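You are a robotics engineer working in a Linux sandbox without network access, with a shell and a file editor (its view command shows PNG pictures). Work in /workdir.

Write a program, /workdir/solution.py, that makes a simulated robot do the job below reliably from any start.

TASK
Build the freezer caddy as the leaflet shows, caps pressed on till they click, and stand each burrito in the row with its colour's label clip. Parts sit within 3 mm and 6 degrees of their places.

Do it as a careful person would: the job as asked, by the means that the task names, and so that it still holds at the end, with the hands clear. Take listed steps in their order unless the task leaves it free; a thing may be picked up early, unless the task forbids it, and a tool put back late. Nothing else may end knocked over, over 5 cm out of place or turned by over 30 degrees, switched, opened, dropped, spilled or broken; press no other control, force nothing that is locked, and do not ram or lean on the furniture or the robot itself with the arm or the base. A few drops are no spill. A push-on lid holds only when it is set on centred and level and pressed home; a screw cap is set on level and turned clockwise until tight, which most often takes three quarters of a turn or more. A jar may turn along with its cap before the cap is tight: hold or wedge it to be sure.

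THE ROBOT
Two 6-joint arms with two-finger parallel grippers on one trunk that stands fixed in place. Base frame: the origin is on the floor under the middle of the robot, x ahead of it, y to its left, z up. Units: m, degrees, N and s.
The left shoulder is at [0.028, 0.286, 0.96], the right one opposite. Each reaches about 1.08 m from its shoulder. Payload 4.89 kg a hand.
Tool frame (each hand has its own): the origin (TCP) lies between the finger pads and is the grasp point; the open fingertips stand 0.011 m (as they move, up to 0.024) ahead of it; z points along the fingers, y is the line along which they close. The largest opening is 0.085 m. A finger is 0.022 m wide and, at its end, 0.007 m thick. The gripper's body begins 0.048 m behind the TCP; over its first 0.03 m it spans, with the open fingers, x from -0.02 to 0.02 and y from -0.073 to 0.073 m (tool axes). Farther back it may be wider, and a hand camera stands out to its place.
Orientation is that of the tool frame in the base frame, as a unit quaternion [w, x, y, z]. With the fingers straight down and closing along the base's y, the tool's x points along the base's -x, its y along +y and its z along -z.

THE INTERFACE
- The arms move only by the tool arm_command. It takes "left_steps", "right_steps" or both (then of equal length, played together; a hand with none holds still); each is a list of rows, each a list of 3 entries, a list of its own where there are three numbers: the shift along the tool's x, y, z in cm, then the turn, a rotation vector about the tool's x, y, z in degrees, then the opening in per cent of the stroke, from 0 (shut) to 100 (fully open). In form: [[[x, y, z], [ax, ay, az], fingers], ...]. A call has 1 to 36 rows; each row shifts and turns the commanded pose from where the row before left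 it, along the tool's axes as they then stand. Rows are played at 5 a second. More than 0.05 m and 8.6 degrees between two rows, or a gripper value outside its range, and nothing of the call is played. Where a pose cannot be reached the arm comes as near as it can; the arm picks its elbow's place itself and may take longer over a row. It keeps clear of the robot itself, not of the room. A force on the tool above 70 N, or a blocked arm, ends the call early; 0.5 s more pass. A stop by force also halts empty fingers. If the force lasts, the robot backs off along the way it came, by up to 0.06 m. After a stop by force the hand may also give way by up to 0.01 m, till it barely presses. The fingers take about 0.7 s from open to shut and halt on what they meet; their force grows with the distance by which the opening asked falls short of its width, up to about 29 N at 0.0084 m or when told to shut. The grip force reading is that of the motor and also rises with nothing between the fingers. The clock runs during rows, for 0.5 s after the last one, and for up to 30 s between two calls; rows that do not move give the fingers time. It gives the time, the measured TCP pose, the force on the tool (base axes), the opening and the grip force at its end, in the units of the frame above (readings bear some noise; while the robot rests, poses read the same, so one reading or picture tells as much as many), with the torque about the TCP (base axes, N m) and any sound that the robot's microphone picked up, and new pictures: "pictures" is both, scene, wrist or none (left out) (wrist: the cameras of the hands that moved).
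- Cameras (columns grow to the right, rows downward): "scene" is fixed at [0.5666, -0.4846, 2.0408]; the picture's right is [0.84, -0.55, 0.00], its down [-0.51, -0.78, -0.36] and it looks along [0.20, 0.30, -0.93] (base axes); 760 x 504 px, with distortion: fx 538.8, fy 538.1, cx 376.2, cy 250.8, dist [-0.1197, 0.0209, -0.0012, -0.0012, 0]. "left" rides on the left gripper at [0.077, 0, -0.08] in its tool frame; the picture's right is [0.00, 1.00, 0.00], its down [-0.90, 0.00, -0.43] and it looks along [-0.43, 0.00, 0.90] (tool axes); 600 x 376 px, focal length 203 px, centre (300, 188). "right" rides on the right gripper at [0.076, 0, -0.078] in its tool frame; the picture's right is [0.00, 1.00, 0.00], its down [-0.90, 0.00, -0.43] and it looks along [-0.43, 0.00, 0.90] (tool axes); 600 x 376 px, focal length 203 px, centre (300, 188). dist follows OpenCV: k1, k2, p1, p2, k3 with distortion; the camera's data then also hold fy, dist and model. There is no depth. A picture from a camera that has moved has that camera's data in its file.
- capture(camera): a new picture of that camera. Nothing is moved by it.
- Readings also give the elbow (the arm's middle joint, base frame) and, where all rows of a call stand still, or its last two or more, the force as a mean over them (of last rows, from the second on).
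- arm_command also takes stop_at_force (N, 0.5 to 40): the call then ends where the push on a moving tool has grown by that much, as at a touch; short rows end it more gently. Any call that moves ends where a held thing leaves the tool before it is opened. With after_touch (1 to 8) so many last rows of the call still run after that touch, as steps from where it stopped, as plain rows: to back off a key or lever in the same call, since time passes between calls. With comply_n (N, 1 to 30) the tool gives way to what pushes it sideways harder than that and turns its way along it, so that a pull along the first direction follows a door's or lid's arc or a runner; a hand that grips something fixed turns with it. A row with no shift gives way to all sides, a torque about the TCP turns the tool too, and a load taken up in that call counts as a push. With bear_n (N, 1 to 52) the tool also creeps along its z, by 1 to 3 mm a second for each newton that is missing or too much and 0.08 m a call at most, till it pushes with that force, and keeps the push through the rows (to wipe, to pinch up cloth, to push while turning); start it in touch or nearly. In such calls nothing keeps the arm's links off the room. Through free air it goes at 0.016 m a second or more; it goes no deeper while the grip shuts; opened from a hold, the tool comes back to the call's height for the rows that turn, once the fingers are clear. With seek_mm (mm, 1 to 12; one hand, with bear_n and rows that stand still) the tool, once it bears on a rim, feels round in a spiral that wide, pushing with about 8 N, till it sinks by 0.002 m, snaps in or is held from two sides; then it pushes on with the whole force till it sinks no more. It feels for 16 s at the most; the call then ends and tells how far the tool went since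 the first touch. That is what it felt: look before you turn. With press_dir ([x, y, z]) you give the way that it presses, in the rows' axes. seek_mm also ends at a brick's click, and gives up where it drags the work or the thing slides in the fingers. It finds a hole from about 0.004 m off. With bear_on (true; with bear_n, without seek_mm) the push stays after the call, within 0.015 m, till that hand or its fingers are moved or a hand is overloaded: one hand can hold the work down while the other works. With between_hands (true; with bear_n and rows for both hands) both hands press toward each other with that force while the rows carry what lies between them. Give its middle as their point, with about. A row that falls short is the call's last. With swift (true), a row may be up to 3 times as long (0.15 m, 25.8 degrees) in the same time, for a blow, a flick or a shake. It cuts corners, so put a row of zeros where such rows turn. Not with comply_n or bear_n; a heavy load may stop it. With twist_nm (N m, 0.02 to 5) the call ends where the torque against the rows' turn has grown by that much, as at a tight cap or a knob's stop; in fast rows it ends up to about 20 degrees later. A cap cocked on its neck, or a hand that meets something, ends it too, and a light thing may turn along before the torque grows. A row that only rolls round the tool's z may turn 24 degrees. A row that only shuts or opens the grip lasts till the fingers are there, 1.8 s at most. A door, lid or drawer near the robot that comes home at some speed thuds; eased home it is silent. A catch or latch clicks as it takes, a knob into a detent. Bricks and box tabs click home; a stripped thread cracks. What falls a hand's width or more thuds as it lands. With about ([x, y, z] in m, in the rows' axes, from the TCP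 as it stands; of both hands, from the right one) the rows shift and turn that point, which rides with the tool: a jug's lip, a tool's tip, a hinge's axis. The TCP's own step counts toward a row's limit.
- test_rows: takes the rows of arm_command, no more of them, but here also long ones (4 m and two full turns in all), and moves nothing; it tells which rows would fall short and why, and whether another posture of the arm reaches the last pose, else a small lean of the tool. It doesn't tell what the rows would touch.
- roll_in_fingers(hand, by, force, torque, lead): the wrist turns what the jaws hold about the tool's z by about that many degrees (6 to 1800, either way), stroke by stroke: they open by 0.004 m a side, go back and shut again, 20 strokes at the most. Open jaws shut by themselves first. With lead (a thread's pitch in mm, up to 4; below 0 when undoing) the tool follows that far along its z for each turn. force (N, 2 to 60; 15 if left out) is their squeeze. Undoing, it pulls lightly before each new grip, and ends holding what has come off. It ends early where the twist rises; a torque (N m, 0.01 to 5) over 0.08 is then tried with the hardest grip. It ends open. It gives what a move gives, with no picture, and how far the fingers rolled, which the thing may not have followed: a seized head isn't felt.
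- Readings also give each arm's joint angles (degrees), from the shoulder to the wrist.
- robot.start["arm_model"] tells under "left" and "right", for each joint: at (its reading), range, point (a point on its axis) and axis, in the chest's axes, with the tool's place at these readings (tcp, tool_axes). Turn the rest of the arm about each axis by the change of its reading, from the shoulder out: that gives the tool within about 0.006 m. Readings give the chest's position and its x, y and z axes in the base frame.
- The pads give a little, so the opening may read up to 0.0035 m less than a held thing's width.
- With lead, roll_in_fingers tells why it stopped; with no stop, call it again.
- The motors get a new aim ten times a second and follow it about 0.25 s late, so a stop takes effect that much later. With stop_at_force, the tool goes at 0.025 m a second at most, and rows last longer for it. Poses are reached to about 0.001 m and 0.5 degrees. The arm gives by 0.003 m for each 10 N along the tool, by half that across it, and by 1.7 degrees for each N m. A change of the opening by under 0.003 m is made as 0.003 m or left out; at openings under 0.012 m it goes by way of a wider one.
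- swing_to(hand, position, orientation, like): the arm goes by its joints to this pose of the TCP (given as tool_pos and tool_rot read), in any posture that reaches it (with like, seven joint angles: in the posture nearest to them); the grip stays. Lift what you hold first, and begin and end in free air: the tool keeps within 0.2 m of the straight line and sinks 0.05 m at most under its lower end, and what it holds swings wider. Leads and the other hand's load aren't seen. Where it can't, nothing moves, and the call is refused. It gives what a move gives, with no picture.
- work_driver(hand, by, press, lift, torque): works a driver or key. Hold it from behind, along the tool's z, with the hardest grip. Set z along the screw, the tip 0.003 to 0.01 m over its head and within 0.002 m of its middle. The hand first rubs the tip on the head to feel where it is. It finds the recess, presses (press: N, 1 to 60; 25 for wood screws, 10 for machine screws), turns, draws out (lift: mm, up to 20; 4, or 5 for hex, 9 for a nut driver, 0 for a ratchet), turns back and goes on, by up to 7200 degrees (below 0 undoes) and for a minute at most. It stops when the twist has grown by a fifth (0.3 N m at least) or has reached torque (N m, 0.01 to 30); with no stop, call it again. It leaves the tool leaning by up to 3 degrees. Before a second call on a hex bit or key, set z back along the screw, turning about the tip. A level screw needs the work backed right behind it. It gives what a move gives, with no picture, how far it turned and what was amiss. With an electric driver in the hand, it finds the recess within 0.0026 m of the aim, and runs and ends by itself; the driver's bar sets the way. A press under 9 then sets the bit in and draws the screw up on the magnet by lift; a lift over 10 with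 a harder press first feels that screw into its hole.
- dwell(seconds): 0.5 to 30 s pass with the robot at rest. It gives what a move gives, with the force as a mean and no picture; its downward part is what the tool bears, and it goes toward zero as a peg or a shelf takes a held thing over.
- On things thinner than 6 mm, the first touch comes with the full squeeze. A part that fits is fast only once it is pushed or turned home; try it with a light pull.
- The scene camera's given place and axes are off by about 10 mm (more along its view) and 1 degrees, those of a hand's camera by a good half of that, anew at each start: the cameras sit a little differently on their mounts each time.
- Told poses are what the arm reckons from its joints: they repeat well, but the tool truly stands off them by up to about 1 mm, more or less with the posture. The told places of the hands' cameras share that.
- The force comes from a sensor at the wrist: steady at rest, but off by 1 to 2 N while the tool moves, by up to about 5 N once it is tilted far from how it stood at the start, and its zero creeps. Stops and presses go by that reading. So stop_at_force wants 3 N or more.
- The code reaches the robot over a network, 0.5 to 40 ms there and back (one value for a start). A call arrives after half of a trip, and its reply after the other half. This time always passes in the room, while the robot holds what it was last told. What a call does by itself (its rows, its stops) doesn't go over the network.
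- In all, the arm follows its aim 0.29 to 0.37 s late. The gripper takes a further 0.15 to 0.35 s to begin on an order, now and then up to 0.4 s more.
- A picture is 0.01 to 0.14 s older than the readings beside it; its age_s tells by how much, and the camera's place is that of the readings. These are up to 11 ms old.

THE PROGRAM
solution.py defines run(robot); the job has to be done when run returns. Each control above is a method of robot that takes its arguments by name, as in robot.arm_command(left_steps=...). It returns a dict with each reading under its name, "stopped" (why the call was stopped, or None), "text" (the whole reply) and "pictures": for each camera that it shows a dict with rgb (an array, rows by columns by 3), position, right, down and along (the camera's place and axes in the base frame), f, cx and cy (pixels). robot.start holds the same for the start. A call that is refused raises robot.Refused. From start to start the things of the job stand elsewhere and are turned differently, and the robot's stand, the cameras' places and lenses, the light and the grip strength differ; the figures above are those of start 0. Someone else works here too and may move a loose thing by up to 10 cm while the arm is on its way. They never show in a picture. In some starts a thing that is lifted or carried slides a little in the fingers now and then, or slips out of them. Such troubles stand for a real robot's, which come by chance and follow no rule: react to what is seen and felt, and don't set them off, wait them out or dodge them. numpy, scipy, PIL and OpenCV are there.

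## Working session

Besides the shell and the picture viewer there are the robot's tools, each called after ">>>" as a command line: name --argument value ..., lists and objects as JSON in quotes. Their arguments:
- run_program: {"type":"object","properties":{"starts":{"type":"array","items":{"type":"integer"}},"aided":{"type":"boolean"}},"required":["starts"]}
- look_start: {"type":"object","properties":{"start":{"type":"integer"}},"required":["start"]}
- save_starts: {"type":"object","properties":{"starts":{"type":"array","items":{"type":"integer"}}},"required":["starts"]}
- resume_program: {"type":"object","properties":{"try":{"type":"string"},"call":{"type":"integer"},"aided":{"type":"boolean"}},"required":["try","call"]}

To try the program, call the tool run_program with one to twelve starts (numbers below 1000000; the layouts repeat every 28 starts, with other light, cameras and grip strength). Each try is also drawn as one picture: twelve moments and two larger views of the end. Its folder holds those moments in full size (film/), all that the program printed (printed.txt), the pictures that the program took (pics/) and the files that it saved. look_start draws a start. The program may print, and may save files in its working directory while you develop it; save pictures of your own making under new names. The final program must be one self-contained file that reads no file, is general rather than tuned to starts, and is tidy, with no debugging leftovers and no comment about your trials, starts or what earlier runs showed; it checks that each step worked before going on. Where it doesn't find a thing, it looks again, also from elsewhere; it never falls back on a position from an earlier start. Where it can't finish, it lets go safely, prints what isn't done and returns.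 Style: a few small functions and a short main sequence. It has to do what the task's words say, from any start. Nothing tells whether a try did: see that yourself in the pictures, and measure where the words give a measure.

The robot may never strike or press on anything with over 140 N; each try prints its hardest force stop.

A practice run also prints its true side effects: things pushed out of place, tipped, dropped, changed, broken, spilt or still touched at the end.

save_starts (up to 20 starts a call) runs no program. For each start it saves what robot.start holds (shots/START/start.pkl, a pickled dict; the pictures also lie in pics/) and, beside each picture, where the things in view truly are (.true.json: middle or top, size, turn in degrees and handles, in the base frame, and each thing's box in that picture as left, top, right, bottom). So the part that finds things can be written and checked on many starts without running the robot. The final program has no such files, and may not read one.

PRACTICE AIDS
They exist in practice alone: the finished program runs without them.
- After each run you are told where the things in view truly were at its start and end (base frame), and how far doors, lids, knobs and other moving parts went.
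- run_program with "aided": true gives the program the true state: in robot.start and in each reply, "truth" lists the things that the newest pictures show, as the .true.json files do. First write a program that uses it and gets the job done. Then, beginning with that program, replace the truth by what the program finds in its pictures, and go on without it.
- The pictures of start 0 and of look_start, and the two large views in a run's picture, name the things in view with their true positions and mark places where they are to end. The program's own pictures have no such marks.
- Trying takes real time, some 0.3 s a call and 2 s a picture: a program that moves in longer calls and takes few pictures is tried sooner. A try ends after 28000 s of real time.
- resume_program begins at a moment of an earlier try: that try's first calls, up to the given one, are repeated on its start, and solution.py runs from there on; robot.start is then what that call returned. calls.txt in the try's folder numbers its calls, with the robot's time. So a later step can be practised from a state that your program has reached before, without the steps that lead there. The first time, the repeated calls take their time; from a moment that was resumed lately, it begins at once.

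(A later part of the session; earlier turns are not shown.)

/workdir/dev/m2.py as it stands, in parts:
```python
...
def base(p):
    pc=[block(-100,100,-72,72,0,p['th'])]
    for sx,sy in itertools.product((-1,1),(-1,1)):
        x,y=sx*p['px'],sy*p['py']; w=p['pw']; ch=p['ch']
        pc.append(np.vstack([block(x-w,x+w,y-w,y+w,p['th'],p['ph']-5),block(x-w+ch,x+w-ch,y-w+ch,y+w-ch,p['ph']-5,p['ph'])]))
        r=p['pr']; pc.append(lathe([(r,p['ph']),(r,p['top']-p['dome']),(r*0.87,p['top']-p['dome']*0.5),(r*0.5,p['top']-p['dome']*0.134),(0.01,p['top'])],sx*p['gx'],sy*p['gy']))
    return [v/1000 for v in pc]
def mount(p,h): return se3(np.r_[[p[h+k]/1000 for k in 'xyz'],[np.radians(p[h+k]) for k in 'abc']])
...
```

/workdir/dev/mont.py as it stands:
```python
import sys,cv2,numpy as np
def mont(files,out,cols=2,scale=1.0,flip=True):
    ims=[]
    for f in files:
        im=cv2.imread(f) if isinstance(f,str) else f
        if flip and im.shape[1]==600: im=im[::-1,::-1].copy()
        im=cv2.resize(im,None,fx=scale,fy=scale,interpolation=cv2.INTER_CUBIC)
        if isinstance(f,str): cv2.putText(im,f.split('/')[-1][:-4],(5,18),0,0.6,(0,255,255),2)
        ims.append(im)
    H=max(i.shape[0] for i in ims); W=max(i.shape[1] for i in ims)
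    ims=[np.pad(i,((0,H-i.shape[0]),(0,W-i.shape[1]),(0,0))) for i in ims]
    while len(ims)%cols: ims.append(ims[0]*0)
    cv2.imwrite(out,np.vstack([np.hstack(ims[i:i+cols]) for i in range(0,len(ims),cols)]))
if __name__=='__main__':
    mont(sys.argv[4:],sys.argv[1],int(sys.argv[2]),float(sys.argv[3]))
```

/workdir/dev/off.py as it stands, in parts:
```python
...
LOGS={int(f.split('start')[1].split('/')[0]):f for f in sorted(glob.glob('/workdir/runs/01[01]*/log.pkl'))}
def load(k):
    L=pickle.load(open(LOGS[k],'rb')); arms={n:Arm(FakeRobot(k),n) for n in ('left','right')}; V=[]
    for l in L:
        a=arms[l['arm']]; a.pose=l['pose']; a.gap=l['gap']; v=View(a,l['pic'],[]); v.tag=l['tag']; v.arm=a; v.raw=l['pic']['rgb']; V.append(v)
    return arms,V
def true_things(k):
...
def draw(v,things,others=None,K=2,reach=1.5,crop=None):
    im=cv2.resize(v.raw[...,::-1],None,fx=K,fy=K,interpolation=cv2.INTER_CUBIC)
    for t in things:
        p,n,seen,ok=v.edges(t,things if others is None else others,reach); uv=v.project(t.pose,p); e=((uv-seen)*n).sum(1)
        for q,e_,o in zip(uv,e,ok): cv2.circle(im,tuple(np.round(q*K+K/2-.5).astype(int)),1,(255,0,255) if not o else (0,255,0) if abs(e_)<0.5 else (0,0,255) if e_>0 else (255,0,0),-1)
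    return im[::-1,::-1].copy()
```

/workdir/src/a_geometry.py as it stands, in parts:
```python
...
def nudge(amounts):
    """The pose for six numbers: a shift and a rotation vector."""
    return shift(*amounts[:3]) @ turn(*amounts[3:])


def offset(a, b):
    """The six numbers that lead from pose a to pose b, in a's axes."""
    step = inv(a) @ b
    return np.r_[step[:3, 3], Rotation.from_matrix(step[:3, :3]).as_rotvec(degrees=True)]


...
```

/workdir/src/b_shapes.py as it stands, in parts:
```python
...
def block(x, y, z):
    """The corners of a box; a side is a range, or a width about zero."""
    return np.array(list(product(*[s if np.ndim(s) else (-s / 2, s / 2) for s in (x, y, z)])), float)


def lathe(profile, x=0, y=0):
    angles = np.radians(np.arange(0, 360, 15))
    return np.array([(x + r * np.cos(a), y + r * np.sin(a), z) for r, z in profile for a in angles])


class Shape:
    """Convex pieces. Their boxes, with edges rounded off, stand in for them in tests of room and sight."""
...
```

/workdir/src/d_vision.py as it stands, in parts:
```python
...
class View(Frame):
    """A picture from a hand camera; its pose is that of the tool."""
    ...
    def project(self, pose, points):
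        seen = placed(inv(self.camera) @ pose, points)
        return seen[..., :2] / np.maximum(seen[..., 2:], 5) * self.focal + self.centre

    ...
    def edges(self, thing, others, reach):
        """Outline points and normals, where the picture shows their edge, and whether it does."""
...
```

View /workdir/v/a.png

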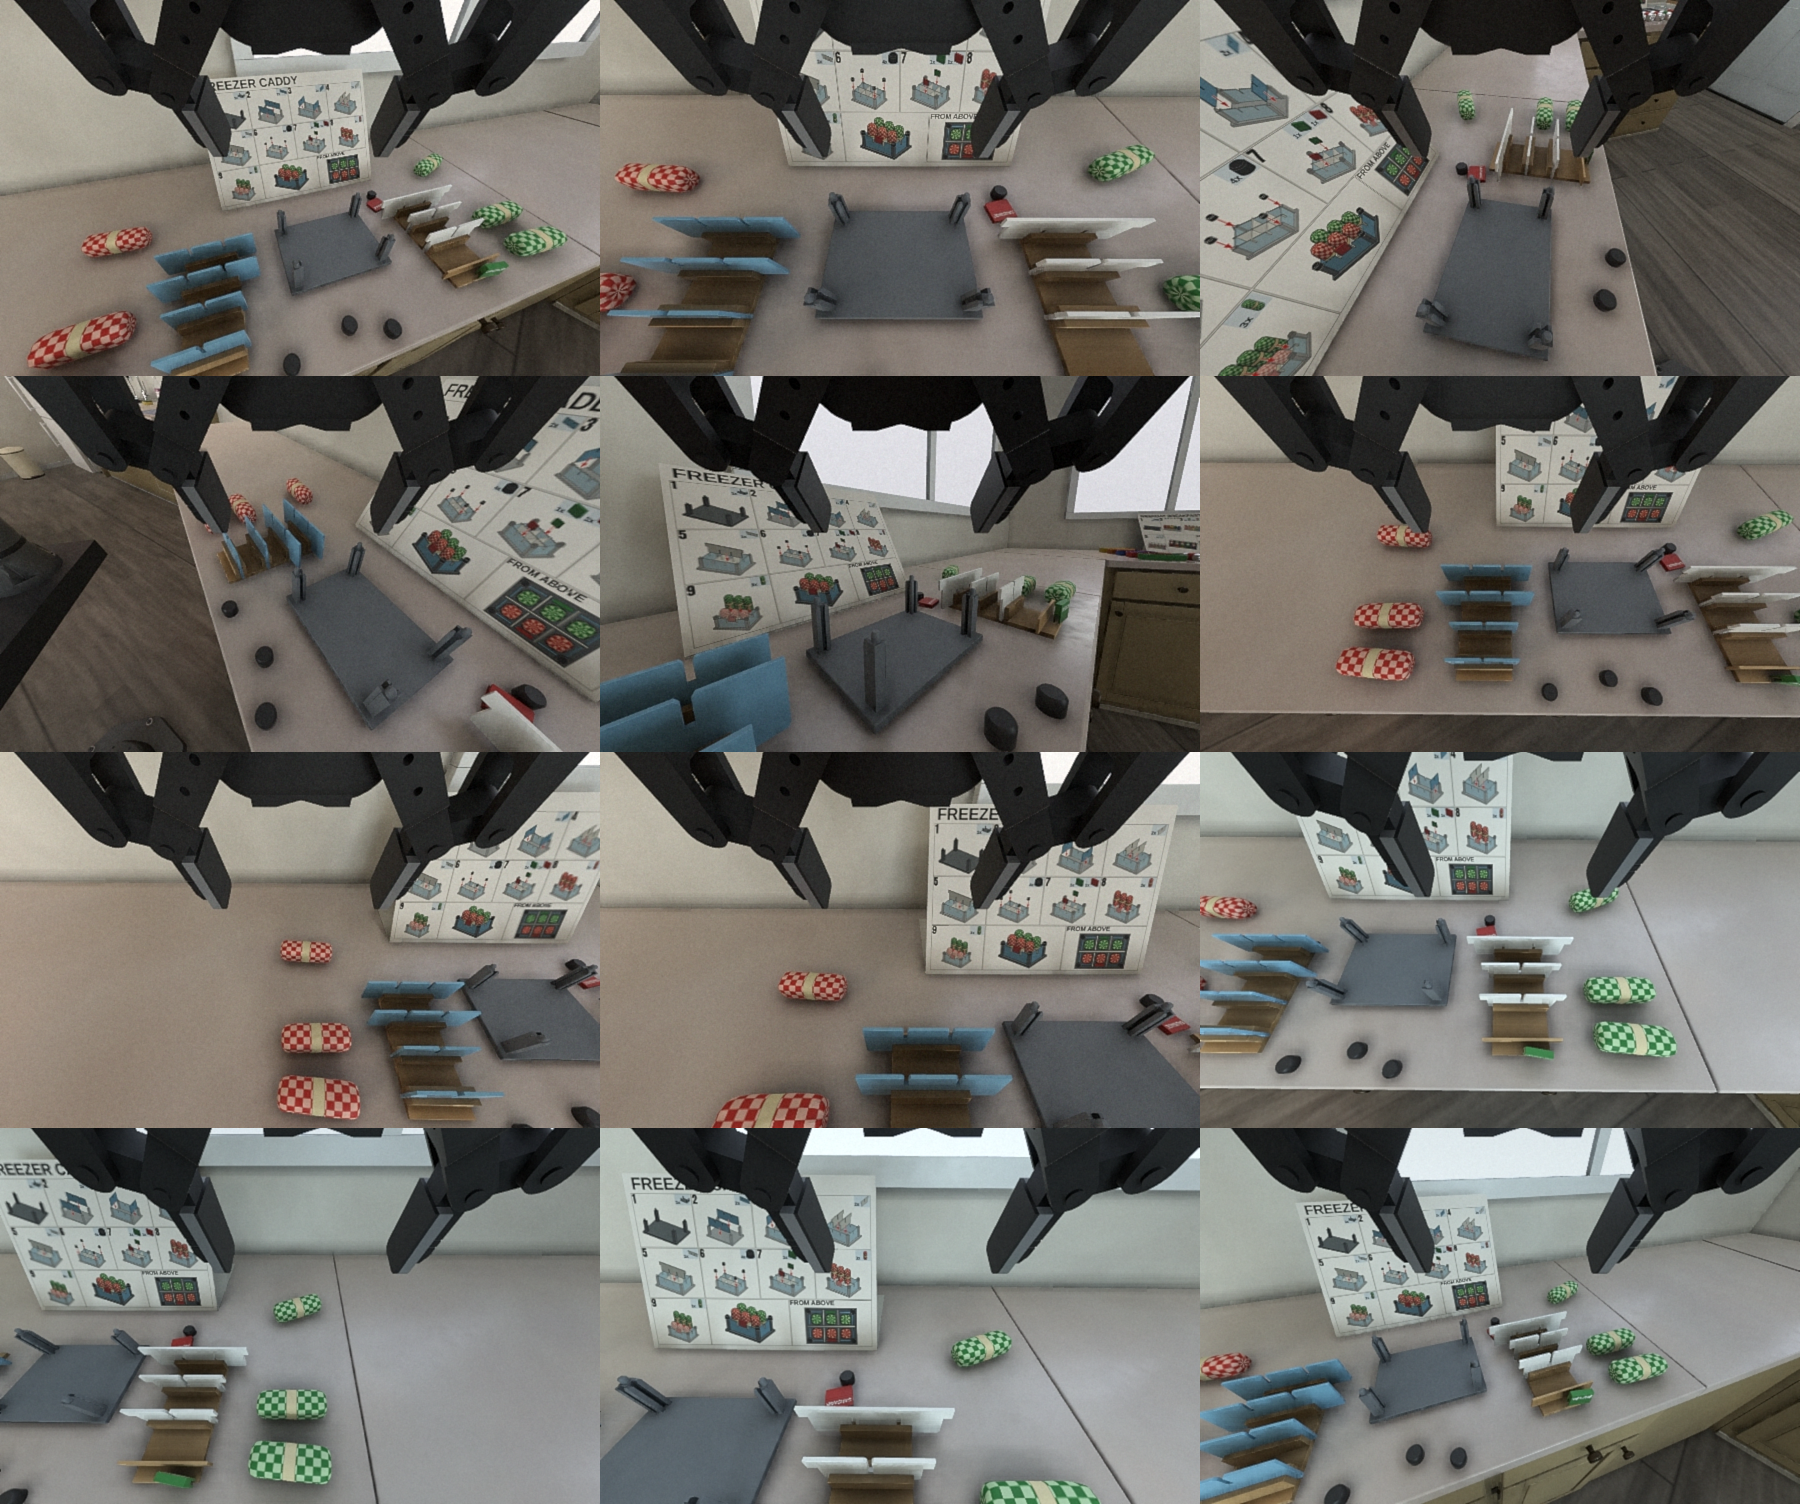

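```bash
cd /workdir/dev && cat > t6.py <<'E'
from off import *
def prep(V):
    for v in V:
        f=V[0 if v.arm.side>0 else 8]
        ref=np.median(f.raw[60:200,150:450].reshape(-1,3),0)
        n=v.raw/ref; v.n=(n/np.percentile(n[:200].mean(2),70)).astype('f4')
CH={'B-R':lambda n:5*(n[...,2]-n[...,0]),
 'norm':lambda n:2*(n[...,2]-n[...,0])/(n.mean(2)+.1),
 'mix':lambda n:5*(n[...,2]-n[...,0])-0.7*n.mean(2),
 'mix2':lambda n:5*(n[...,2]-n[...,0])-1.5*n.mean(2),
 'Y':lambda n:-1.5*n.mean(2)}
if __name__=='__main__':
  D={k:load(k) for k in LOGS}
  for name,f in CH.items():
    out={}; R=[]
    for k in LOGS:
        arms,V=D[k]; prep(V); TT=true_things(k); base=[t for t in TT if t.shape is BASE][0]; B0=base.local
        for v in V: v.im=f(v.n)
        View.channel=lambda s,c:s.im
        for n,a in arms.items():
            a.mount.local=a.told_mount
            base.local=B0; vs=[v for v in V if v.arm is a and v.tag in('cal','first')]; t=time.time()
            q=fit(vs,[base],TT,{base:[3,3,3,0,0,2],a.mount:[8,8,8,1,1,1]},(12,12,8,5,3,2,1.5,1.5))
            R.append(np.r_[q,offset(B0,base.local),offset(a.told_mount,a.mount.local)])
            out[k,n]=(a.mount.local,base.local)
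    R=np.array(R); print(name); print(R.mean(0)); print(R.std(0)); print('L-R',(R[::2,1:7]-R[1::2,1:7]).mean(0),(R[::2,1:7]-R[1::2,1:7]).std(0))
    if name=='B-R': print(R); pickle.dump(out,open('cal.pkl','wb'))
E
python3 t6.py
```

```text
B-R
[ 0.67  0.2   0.96  2.16  0.    0.    0.04  0.53  0.89 -5.6  -0.46  0.24 -0.13]
[0.08 1.01 1.27 2.49 0.   0.   0.76 4.25 5.71 7.38 0.52 0.51 0.66]
L-R [ 0.45  0.16  3.2   0.    0.   -1.03] [1.03 2.29 2.43 0.   0.   0.52]
[[  0.6   -0.86   0.07   2.65   0.     0.     0.6   -3.    -3.57  -4.22  -0.14   0.44  -0.9 ]
 [  0.64  -0.98   3.11  -4.35   0.     0.     1.55  -5.52 -10.91 -13.49  -1.42   1.08  -1.31]
 [  0.52  -0.14   3.05   4.81   0.     0.    -1.01   6.36   6.32   5.27   0.35  -0.68  -0.13]
 [  0.76   0.34   0.09   2.78   0.     0.    -0.3   -3.73  -0.48 -21.67  -0.72   0.46   0.35]
 [  0.64   2.44   1.4    3.88   0.     0.    -1.2    8.14   4.44   1.93  -0.4   -0.25   1.22]
 [  0.82   0.39  -0.05   2.34   0.     0.    -0.01  -3.63   2.09 -10.39  -1.22   0.02  -0.49]
 [  0.57   1.37  -0.97   5.03   0.     0.     0.22  -5.02   7.09 -17.88  -0.55   0.66  -0.12]
 [  0.56   0.89   3.22  -2.02   0.     0.     0.84  -6.22  -4.01  -0.54  -0.93   0.42  -0.81]
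 [  0.61  -0.5    3.64   7.63   0.     0.    -0.61   0.88   4.64 -15.99  -0.18   1.18   1.22]
 [  0.71  -1.61   0.34   2.61   0.     0.     0.13  -1.45   0.62  -1.74  -0.46  -0.34  -0.22]
 [  0.65   1.23   1.36   5.     0.     0.    -0.49   1.78  13.03   0.58   0.4   -0.24   0.55]
 [  0.61  -0.15   0.54  -1.03   0.     0.     1.31   1.89  -5.37 -11.08  -0.15   0.76  -1.01]
 [  0.63   0.49   0.28   3.09   0.     0.    -0.45  -1.65   8.1  -11.77   0.08   0.48   0.38]
 [  0.74   0.59   0.87   0.79   0.     0.     0.16   6.58  -4.56  -0.04  -1.39   0.07  -0.79]
 [  0.79  -1.12   0.37   2.13   0.     0.    -0.16  -1.59   7.87  -5.43   0.17   0.42   0.05]
 [  0.81   0.73   0.56   0.89   0.     0.     0.11   2.54  -8.05   3.04  -0.89   0.03  -0.47]
 [  0.73  -0.47   0.65   1.69   0.     0.    -0.21   5.81   4.1    4.01   0.05  -0.3    0.23]
 [  0.72  -0.37  -0.24   1.63   0.     0.     0.61   0.91  -3.2  -10.55  -0.64   0.09  -0.19]
 [  0.66   0.16  -0.09   2.     0.     0.    -0.6   -2.93  -2.08   0.43  -0.49   0.3    0.14]
 [  0.67  -0.86   1.72   0.62   0.     0.     1.08   3.62   2.23  -6.99  -1.03   1.11  -0.64]
 [  0.56   2.1    1.62   3.45   0.     0.    -1.31   6.69   1.23  -2.74  -0.16  -0.38   0.57]
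 [  0.74   0.79  -0.5    1.89   0.     0.     0.62   1.29   0.16  -3.86  -0.37  -0.13  -0.39]]
norm
[ 0.59 -0.11  1.1   1.18  0.    0.    0.11  1.31 -0.69 -5.26 -0.7   0.14 -0.32]
[0.1  0.95 1.16 1.83 0.   0.   0.76 4.65 4.69 7.18 0.41 0.49 0.53]
L-R [ 0.27  0.32  1.42  0.    0.   -0.96] [0.82 2.13 2.74 0.   0.   0.62]
mix
[ 0.8  -0.16  0.64  1.47  0.    0.    0.02  0.59  0.4  -3.87 -0.37  0.18 -0.17]
[0.09 0.92 0.65 1.11 0.   0.   0.48 3.68 3.96 7.18 0.4  0.53 0.42]
L-R [-0.08 -0.03 -0.26  0.    0.   -0.3 ] [0.9  1.17 2.   0.   0.   0.49]
mix2
[ 0.86 -0.26  0.62  1.59  0.    0.   -0.06  0.79  0.64 -3.33 -0.33  0.11 -0.13]
[0.03 0.8  0.59 0.97 0.   0.   0.37 3.5  3.7  7.24 0.33 0.35 0.38]
L-R [-0.   -0.05 -0.6   0.    0.   -0.4 ] [0.97 0.99 1.71 0.   0.   0.34]
Y
[ 0.67 -0.25  0.5  -1.35  0.    0.   -0.13  0.98  0.63 -0.65  0.02  0.04 -0.07]
[0.05 0.75 0.5  1.44 0.   0.   0.26 3.33 3.44 7.46 0.41 0.3  0.31]
L-R [-0.05 -0.14 -1.82  0.    0.   -0.22] [0.88 0.71 1.63 0.   0.   0.3 ]
```

```bash
cd /workdir/dev && cat > t7.py <<'E'
from t6 import *
k=int(sys.argv[1]); arms,V=load(k); prep(V); TT=true_things(k); base=[t for t in TT if t.shape is BASE][0]; B0=base.local
for v in V: v.im=CH['mix2'](v.n)
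View.channel=lambda s,c:s.im
a=arms['left']; vs=[v for v in V if v.arm is a and v.tag in('cal','first')]
q=fit(vs,[base],TT,{base:[3,3,3,0,0,2],a.mount:[8,8,8,1,1,1]},(12,12,8,5,3,2,1.5,1.5)); print(q,offset(B0,base.local))
ims=[]
for v in (vs[1],vs[4]):
    uv=v.project(base.pose,BASE.corners); c=(uv.min(0)+uv.max(0))/2; K=4; x0,y0=int(c[0]-110),max(int(c[1]-100),0)
    def crop(im): return im[::-1,::-1][y0*K:(y0+200)*K,x0*K:(x0+220)*K][::-1,::-1]
    ims.append(crop(draw(v,[base],TT,K)))
    g=np.clip(CH['B-R'](v.n)*130+100,0,255).astype('u1'); ims.append(crop(cv2.resize(np.dstack([g]*3),None,fx=K,fy=K,interpolation=cv2.INTER_NEAREST)[::-1,::-1]))
mont(ims,'../v/a.png',2,1,False)
E
python3 t7.py 11
```

```text
0.8657243816254417 [-0.12  1.11  0.84  0.    0.   -0.28]
```

View /workdir/v/a.png

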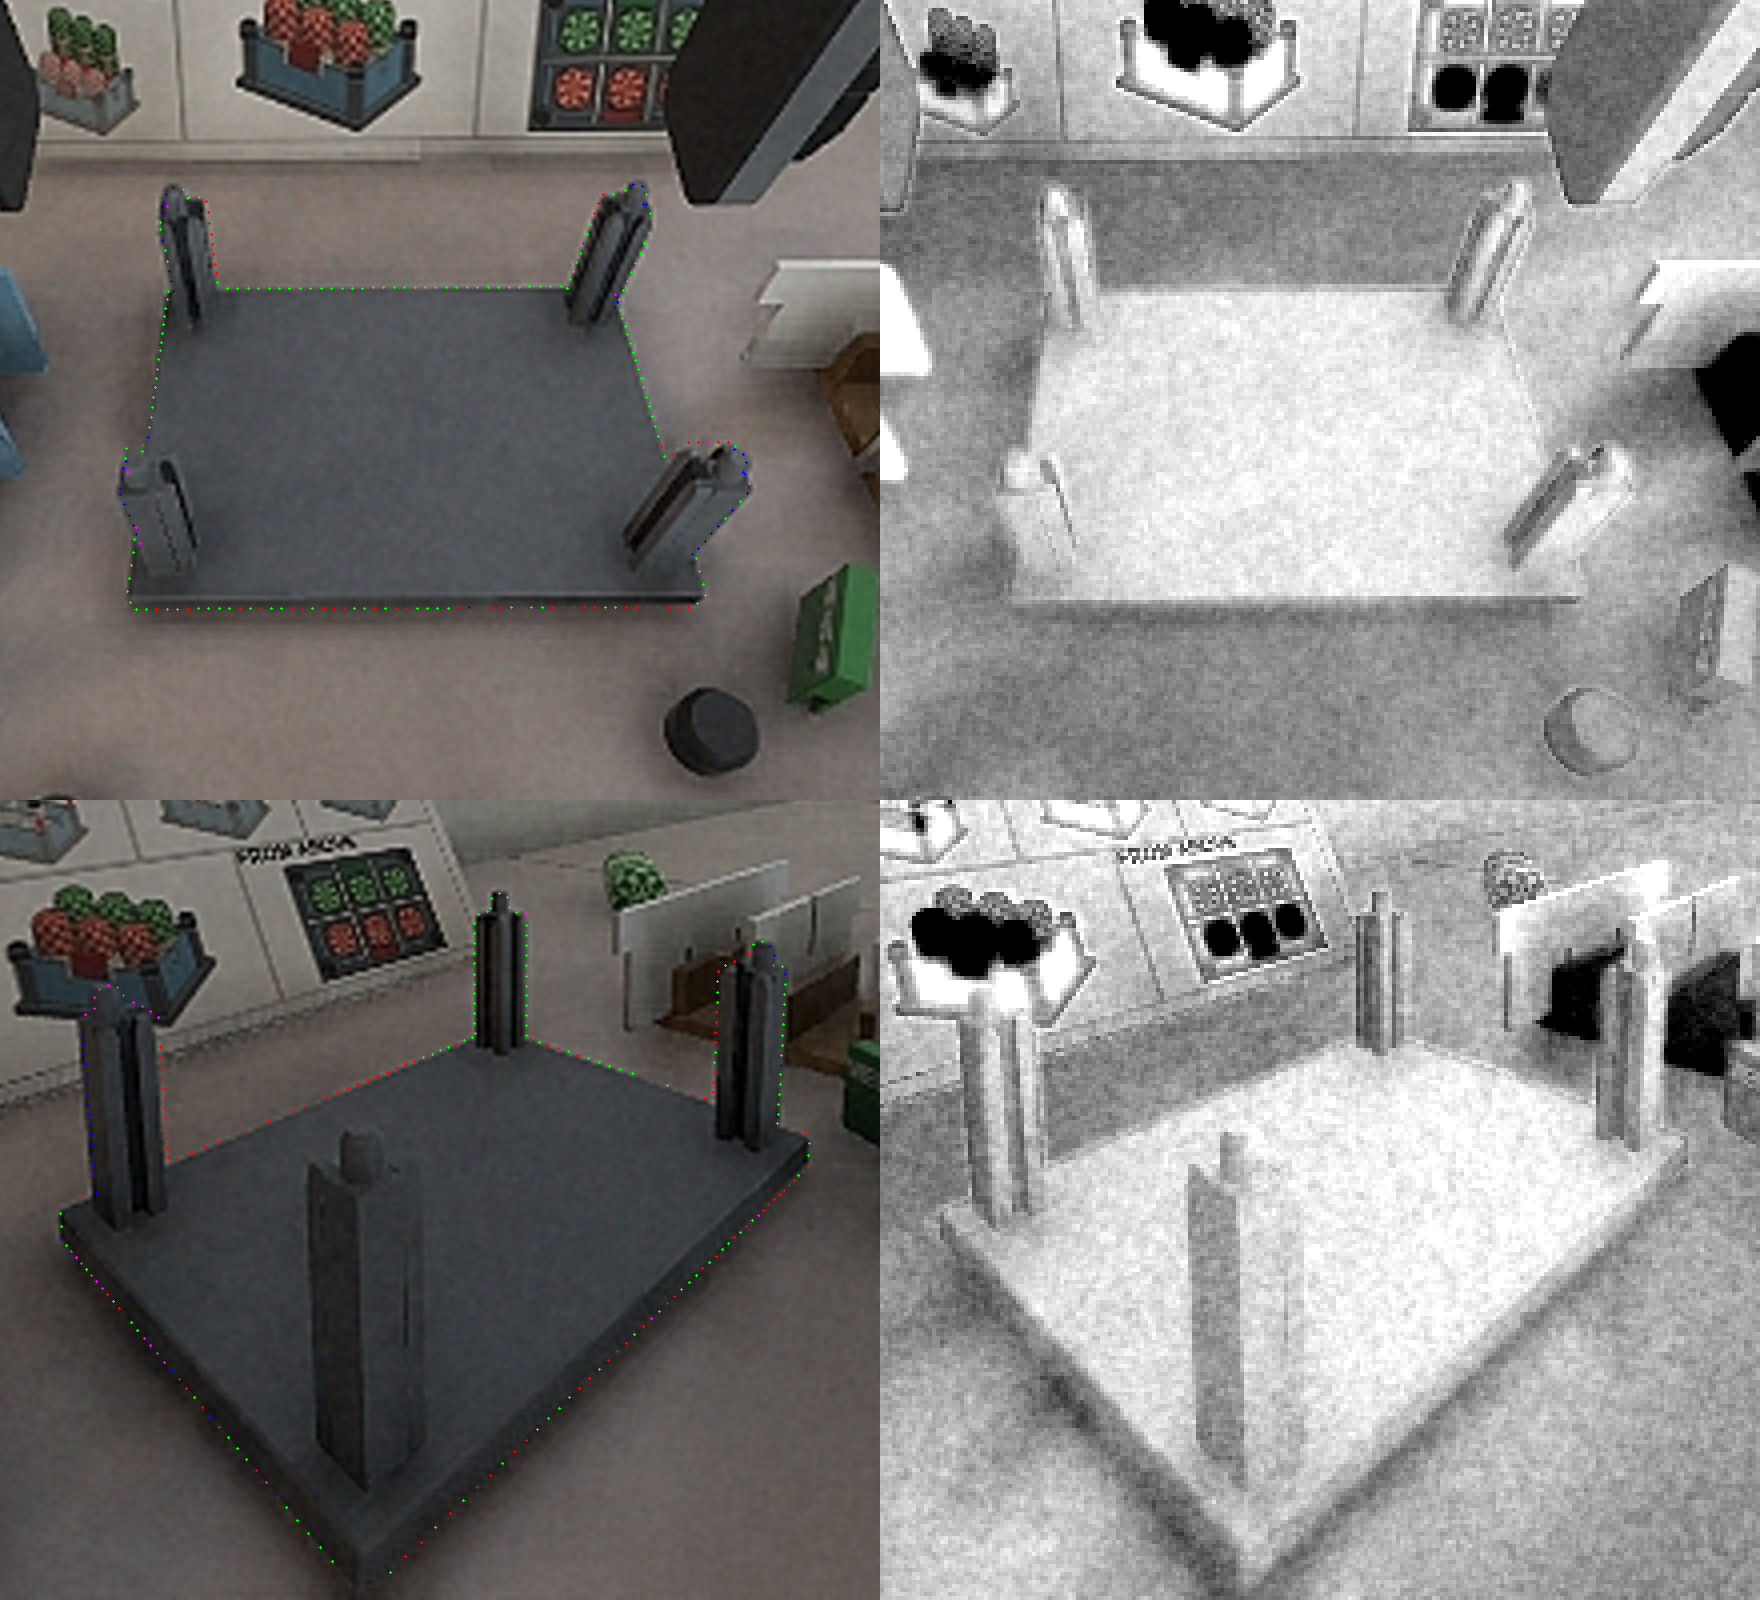

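```bash
cd /workdir/dev && cat > t10.py <<'E'
from off import *
for k in LOGS:
    arms,V=load(k); line=[]
    for v in (V[0],V[1],V[5],V[8],V[9],V[13]):
        im=cv2.GaussianBlur(v.rgb,(0,0),1.0); y,x=np.mgrid[:376,:600]; x=x-300.; y=y-188.
        g=im[...,1]; gx=cv2.Sobel(g,-1,1,0)/8; gy=cv2.Sobel(g,-1,0,1)/8
        hp=lambda a:a-cv2.GaussianBlur(a,(0,0),1.5)
        r=[]
        for c in (0,2):
            A=np.column_stack([hp(a).ravel() for a in (g,(gx*x+gy*y).astype('f4'),gx,gy)]); b=hp(im[...,c]).ravel(); w=np.ones(len(b))
            for _ in range(3):
                p=np.linalg.lstsq(A*w[:,None],b*w,rcond=None)[0]; w=1/np.sqrt(1+(A@p-b)**2/.5)
            r.append('%5.2f'%(p[1]/p[0]*300)+('(%5.2f %5.2f)'%(p[2],p[3]) if v is V[0] else ''))
        line.append(' '.join(r))
    print(k,' | '.join(line))
E
python3 t10.py
```

```text
19  0.00(-0.00 -0.01) -0.00( 0.00  0.00) |  0.02 -0.00 |  0.02 -0.00 |  0.01 -0.01 |  0.01 -0.00 |  0.02 -0.00
0  0.01(-0.00 -0.01)  0.01( 0.00  0.00) |  0.01  0.00 |  0.02 -0.00 |  0.00  0.00 |  0.00 -0.00 |  0.01  0.00
11  0.01( 0.00 -0.01)  0.01( 0.00  0.00) |  0.01 -0.01 |  0.02 -0.00 |  0.01 -0.00 | -0.00  0.00 |  0.02 -0.01
14  0.00(-0.00 -0.00) -0.00(-0.00 -0.00) | -0.00  0.01 |  0.01  0.00 |  0.02  0.00 |  0.01  0.00 |  0.01  0.00
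15  0.01(-0.00 -0.00)  0.01( 0.00 -0.00) |  0.01 -0.00 |  0.02  0.00 |  0.00  0.00 |  0.00 -0.00 |  0.01  0.00
18  0.01(-0.00 -0.01) -0.00( 0.00  0.00) |  0.00 -0.00 |  0.01 -0.00 | -0.01 -0.00 |  0.01 -0.01 |  0.02 -0.01
22  0.00(-0.00 -0.00)  0.01(-0.00 -0.00) | -0.00  0.01 |  0.01 -0.00 |  0.01 -0.00 |  0.00 -0.00 |  0.01 -0.00
23  0.01(-0.00 -0.01) -0.01(-0.00  0.00) |  0.00 -0.00 |  0.01 -0.00 |  0.01 -0.00 |  0.00 -0.00 |  0.02 -0.01
26  0.02(-0.00 -0.01) -0.01( 0.00  0.00) |  0.00  0.00 |  0.02 -0.01 |  0.00 -0.00 |  0.00  0.00 |  0.02 -0.01
3  0.02(-0.00 -0.01) -0.01(-0.00  0.00) |  0.00 -0.00 |  0.03 -0.01 |  0.01 -0.00 |  0.01 -0.01 |  0.02 -0.01
9  0.01( 0.00 -0.01)  0.00( 0.00  0.01) |  0.00 -0.00 |  0.01 -0.01 |  0.00 -0.00 |  0.00 -0.00 |  0.02 -0.01
```

```bash
cd /workdir/dev && cat > t11.py <<'E'
from off import *
def luma(v):
    y=v.raw.astype('f4')@np.float32([.299,.587,.114]); return y/np.percentile(y[:200],70)
def mk(p):
    L,W,H,x0,x1,y0,y1,h,px,py,ph=p
    return Shape("base","grey",[block(L,W,(0,H))]+[block((x0*x,x1*x),(y0*y,y1*y),(H,h)) for x,y in CORNERS]+[lathe([(4,72+ph),(4,77+ph),(3.5,79+ph),(2,80.5+ph)],px*x,py*y) for x,y in CORNERS])
p=np.array([200,144,12,76,92,48,64,72,86,58,0.]); swell=0
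D={k:load(k) for k in LOGS}; S={}
View.channel=lambda s,c:s.im
for it in range(3):
    N=np.zeros((12,12)); g=np.zeros(12); R=[]; sh=mk(p); res=[]
    for k in LOGS:
        arms,V=D[k]; TT=true_things(k); base=[t for t in TT if t.shape is BASE][0]; B0=base.local; base.shape=sh
        for v in V: v.im=-1.5*luma(v)
        for n,a in arms.items():
            a.mount.local=a.told_mount; base.local=B0; vs=[v for v in V if v.arm is a and v.tag in('cal','first')]
            q=fit(vs,[base],TT,{base:[3,3,.7,0,0,2],a.mount:[8,8,10,1,1,1]},(12,12,8,5,3,2,1.5,1.5))
            R.append(np.r_[q,offset(B0,base.local),offset(a.told_mount,a.mount.local)])
            E=[(v,*v.edges(base,TT,1.5)) for v in vs]; B1,M1=base.local,a.mount.local
            own=[np.array([np.argmin(np.maximum(abs(q-sh.middles)-sh.halves,0).sum(1)+1e-3*(np.arange(9)>0)) for q in e[1]],int) for e in E]
            def miss(x):
                s2=mk(p+x[:11]); base.local=B1@nudge(np.r_[x[12:15],0,0,x[15]]); a.mount.local=M1@nudge(x[16:22]); o=[]
                for (v,pts,nr,seen,ok),w in zip(E,own):
                    q=s2.middles[w]+(pts-sh.middles[w])/sh.halves[w]*s2.halves[w]
                    o.append((((v.project(base.pose,q)-seen)*nr).sum(1)+x[11])[ok&(pts[:,2]>8)])
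                return np.concatenate(o)
            r=miss(np.zeros(22)); J=np.column_stack([(miss(.01*e)-r)/.01 for e in np.eye(22)]); miss(np.zeros(22)); w=1/(1+(r/.4)**2)/.5**2
            H=J.T*w@J; b=J.T*w@r; H[12:,12:]+=np.diag(1/np.array([3,3,.7,2,8,8,10,1,1,1])**2); b[14]+=offset(B0,B1)[2]/.7**2
            K=H[:12,12:]@inv(H[12:,12:]); N+=H[:12,:12]-K@H[12:,:12]; g+=b[:12]-K@b[12:]; res.append(np.median(abs(r)))
    N+=np.eye(12)*.01; d=-np.linalg.solve(N,g); R=np.array(R)
    print('p',p+d[:11],'swell',d[11],'sd',np.sqrt(np.diag(inv(N))),'res',np.mean(res)); print(R.mean(0));print(R.std(0)); print('L-R',(R[::2,1:7]-R[1::2,1:7]).mean(0),(R[::2,1:7]-R[1::2,1:7]).std(0))
    p=p+d[:11]
E
python3 t11.py
```

```text
p [199.68 143.72  11.22  76.26  91.9   48.32  63.81  71.23  86.11  58.1   -0.02] swell 0.004127950827131078 sd [0.12 0.11 0.16 0.04 0.05 0.05 0.05 0.17 0.06 0.06 0.19 0.02] res 0.24173004448477506
[ 0.67 -0.24  0.54 -0.76  0.    0.   -0.17  0.99  0.88 -1.06 -0.02  0.02 -0.04]
[0.05 0.75 0.52 0.86 0.   0.   0.28 3.34 3.51 7.41 0.38 0.3  0.33]
L-R [ 0.02 -0.14 -1.08  0.    0.   -0.3 ] [0.82 0.75 0.93 0.   0.   0.29]
p [199.52 143.59  11.22  76.31  91.85  48.42  63.7   71.25  86.14  58.12   0.42] swell 0.017477769994540936 sd [0.11 0.11 0.16 0.04 0.05 0.04 0.04 0.17 0.05 0.05 0.18 0.02] res 0.19799928065516406
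[ 0.71 -0.27  0.48  0.14  0.    0.   -0.16  0.88  0.4  -0.9  -0.09  0.05 -0.04]
[0.06 0.72 0.46 0.71 0.   0.   0.26 3.42 3.55 7.27 0.35 0.29 0.33]
L-R [ 0.22 -0.09 -0.92  0.    0.   -0.26] [0.81 0.65 0.71 0.   0.   0.24]
p [199.47 143.55  11.24  76.32  91.84  48.45  63.64  71.25  86.13  58.11   0.64] swell 0.020683573561948585 sd [0.11 0.1  0.16 0.04 0.05 0.04 0.04 0.17 0.05 0.05 0.17 0.02] res 0.19024738857115153
[ 0.71 -0.27  0.47  0.17  0.    0.   -0.17  0.85  0.49 -0.81 -0.07  0.05 -0.03]
[0.06 0.71 0.46 0.69 0.   0.   0.25 3.43 3.51 7.25 0.35 0.28 0.32]
L-R [ 0.23 -0.11 -0.84  0.    0.   -0.22] [0.79 0.61 0.73 0.   0.   0.24]
```

```bash
cd /workdir/dev && cat > t12.py <<'E'
from t6 import *
def masks(n):
    n=cv2.GaussianBlur(n,(0,0),.7); Y=n.mean(2)+.02; a=(n[...,0]-n[...,1])/Y; b=(n[...,2]-n[...,1])/Y; c=b-a
    M={'white':(c>.04)&(c<.3)&(Y>.9)&(b>-.02),'paper':(a<-.05)&(b<-.02)&(b>-.15)&(Y>.6),'grey':(c>.1)&(c<.33)&(Y<.9),'black':(Y<.42)&(abs(b)<.2),'blue':(c>.33)&(b>.08),'red':(a>.2)&(b>-.17),'green':(a<-.17)&(b<-.12),'wood':(b<-.17)&(a>.08)&(a<.45)}
    return M
COL=dict(white=(255,255,255),paper=(120,200,200),grey=(170,120,120),black=(0,0,0),blue=(255,120,0),red=(0,0,255),green=(0,200,0),wood=(0,100,160))
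if __name__=='__main__':
  ims=[]
  for k in (0,9,14,18,19,26):
    arms,V=load(k); prep(V)
    for v in (V[5],V[9],V[13]):
        im=np.full((376,600,3),90,'u1')
        for c,m in masks(v.n).items(): im[m]=COL[c]
        ims.append(im[::-1,::-1][90:].copy())
  mont(ims,'../v/a.png',3,1,False)
E
python3 t12.py
```

```text
(no output)
```

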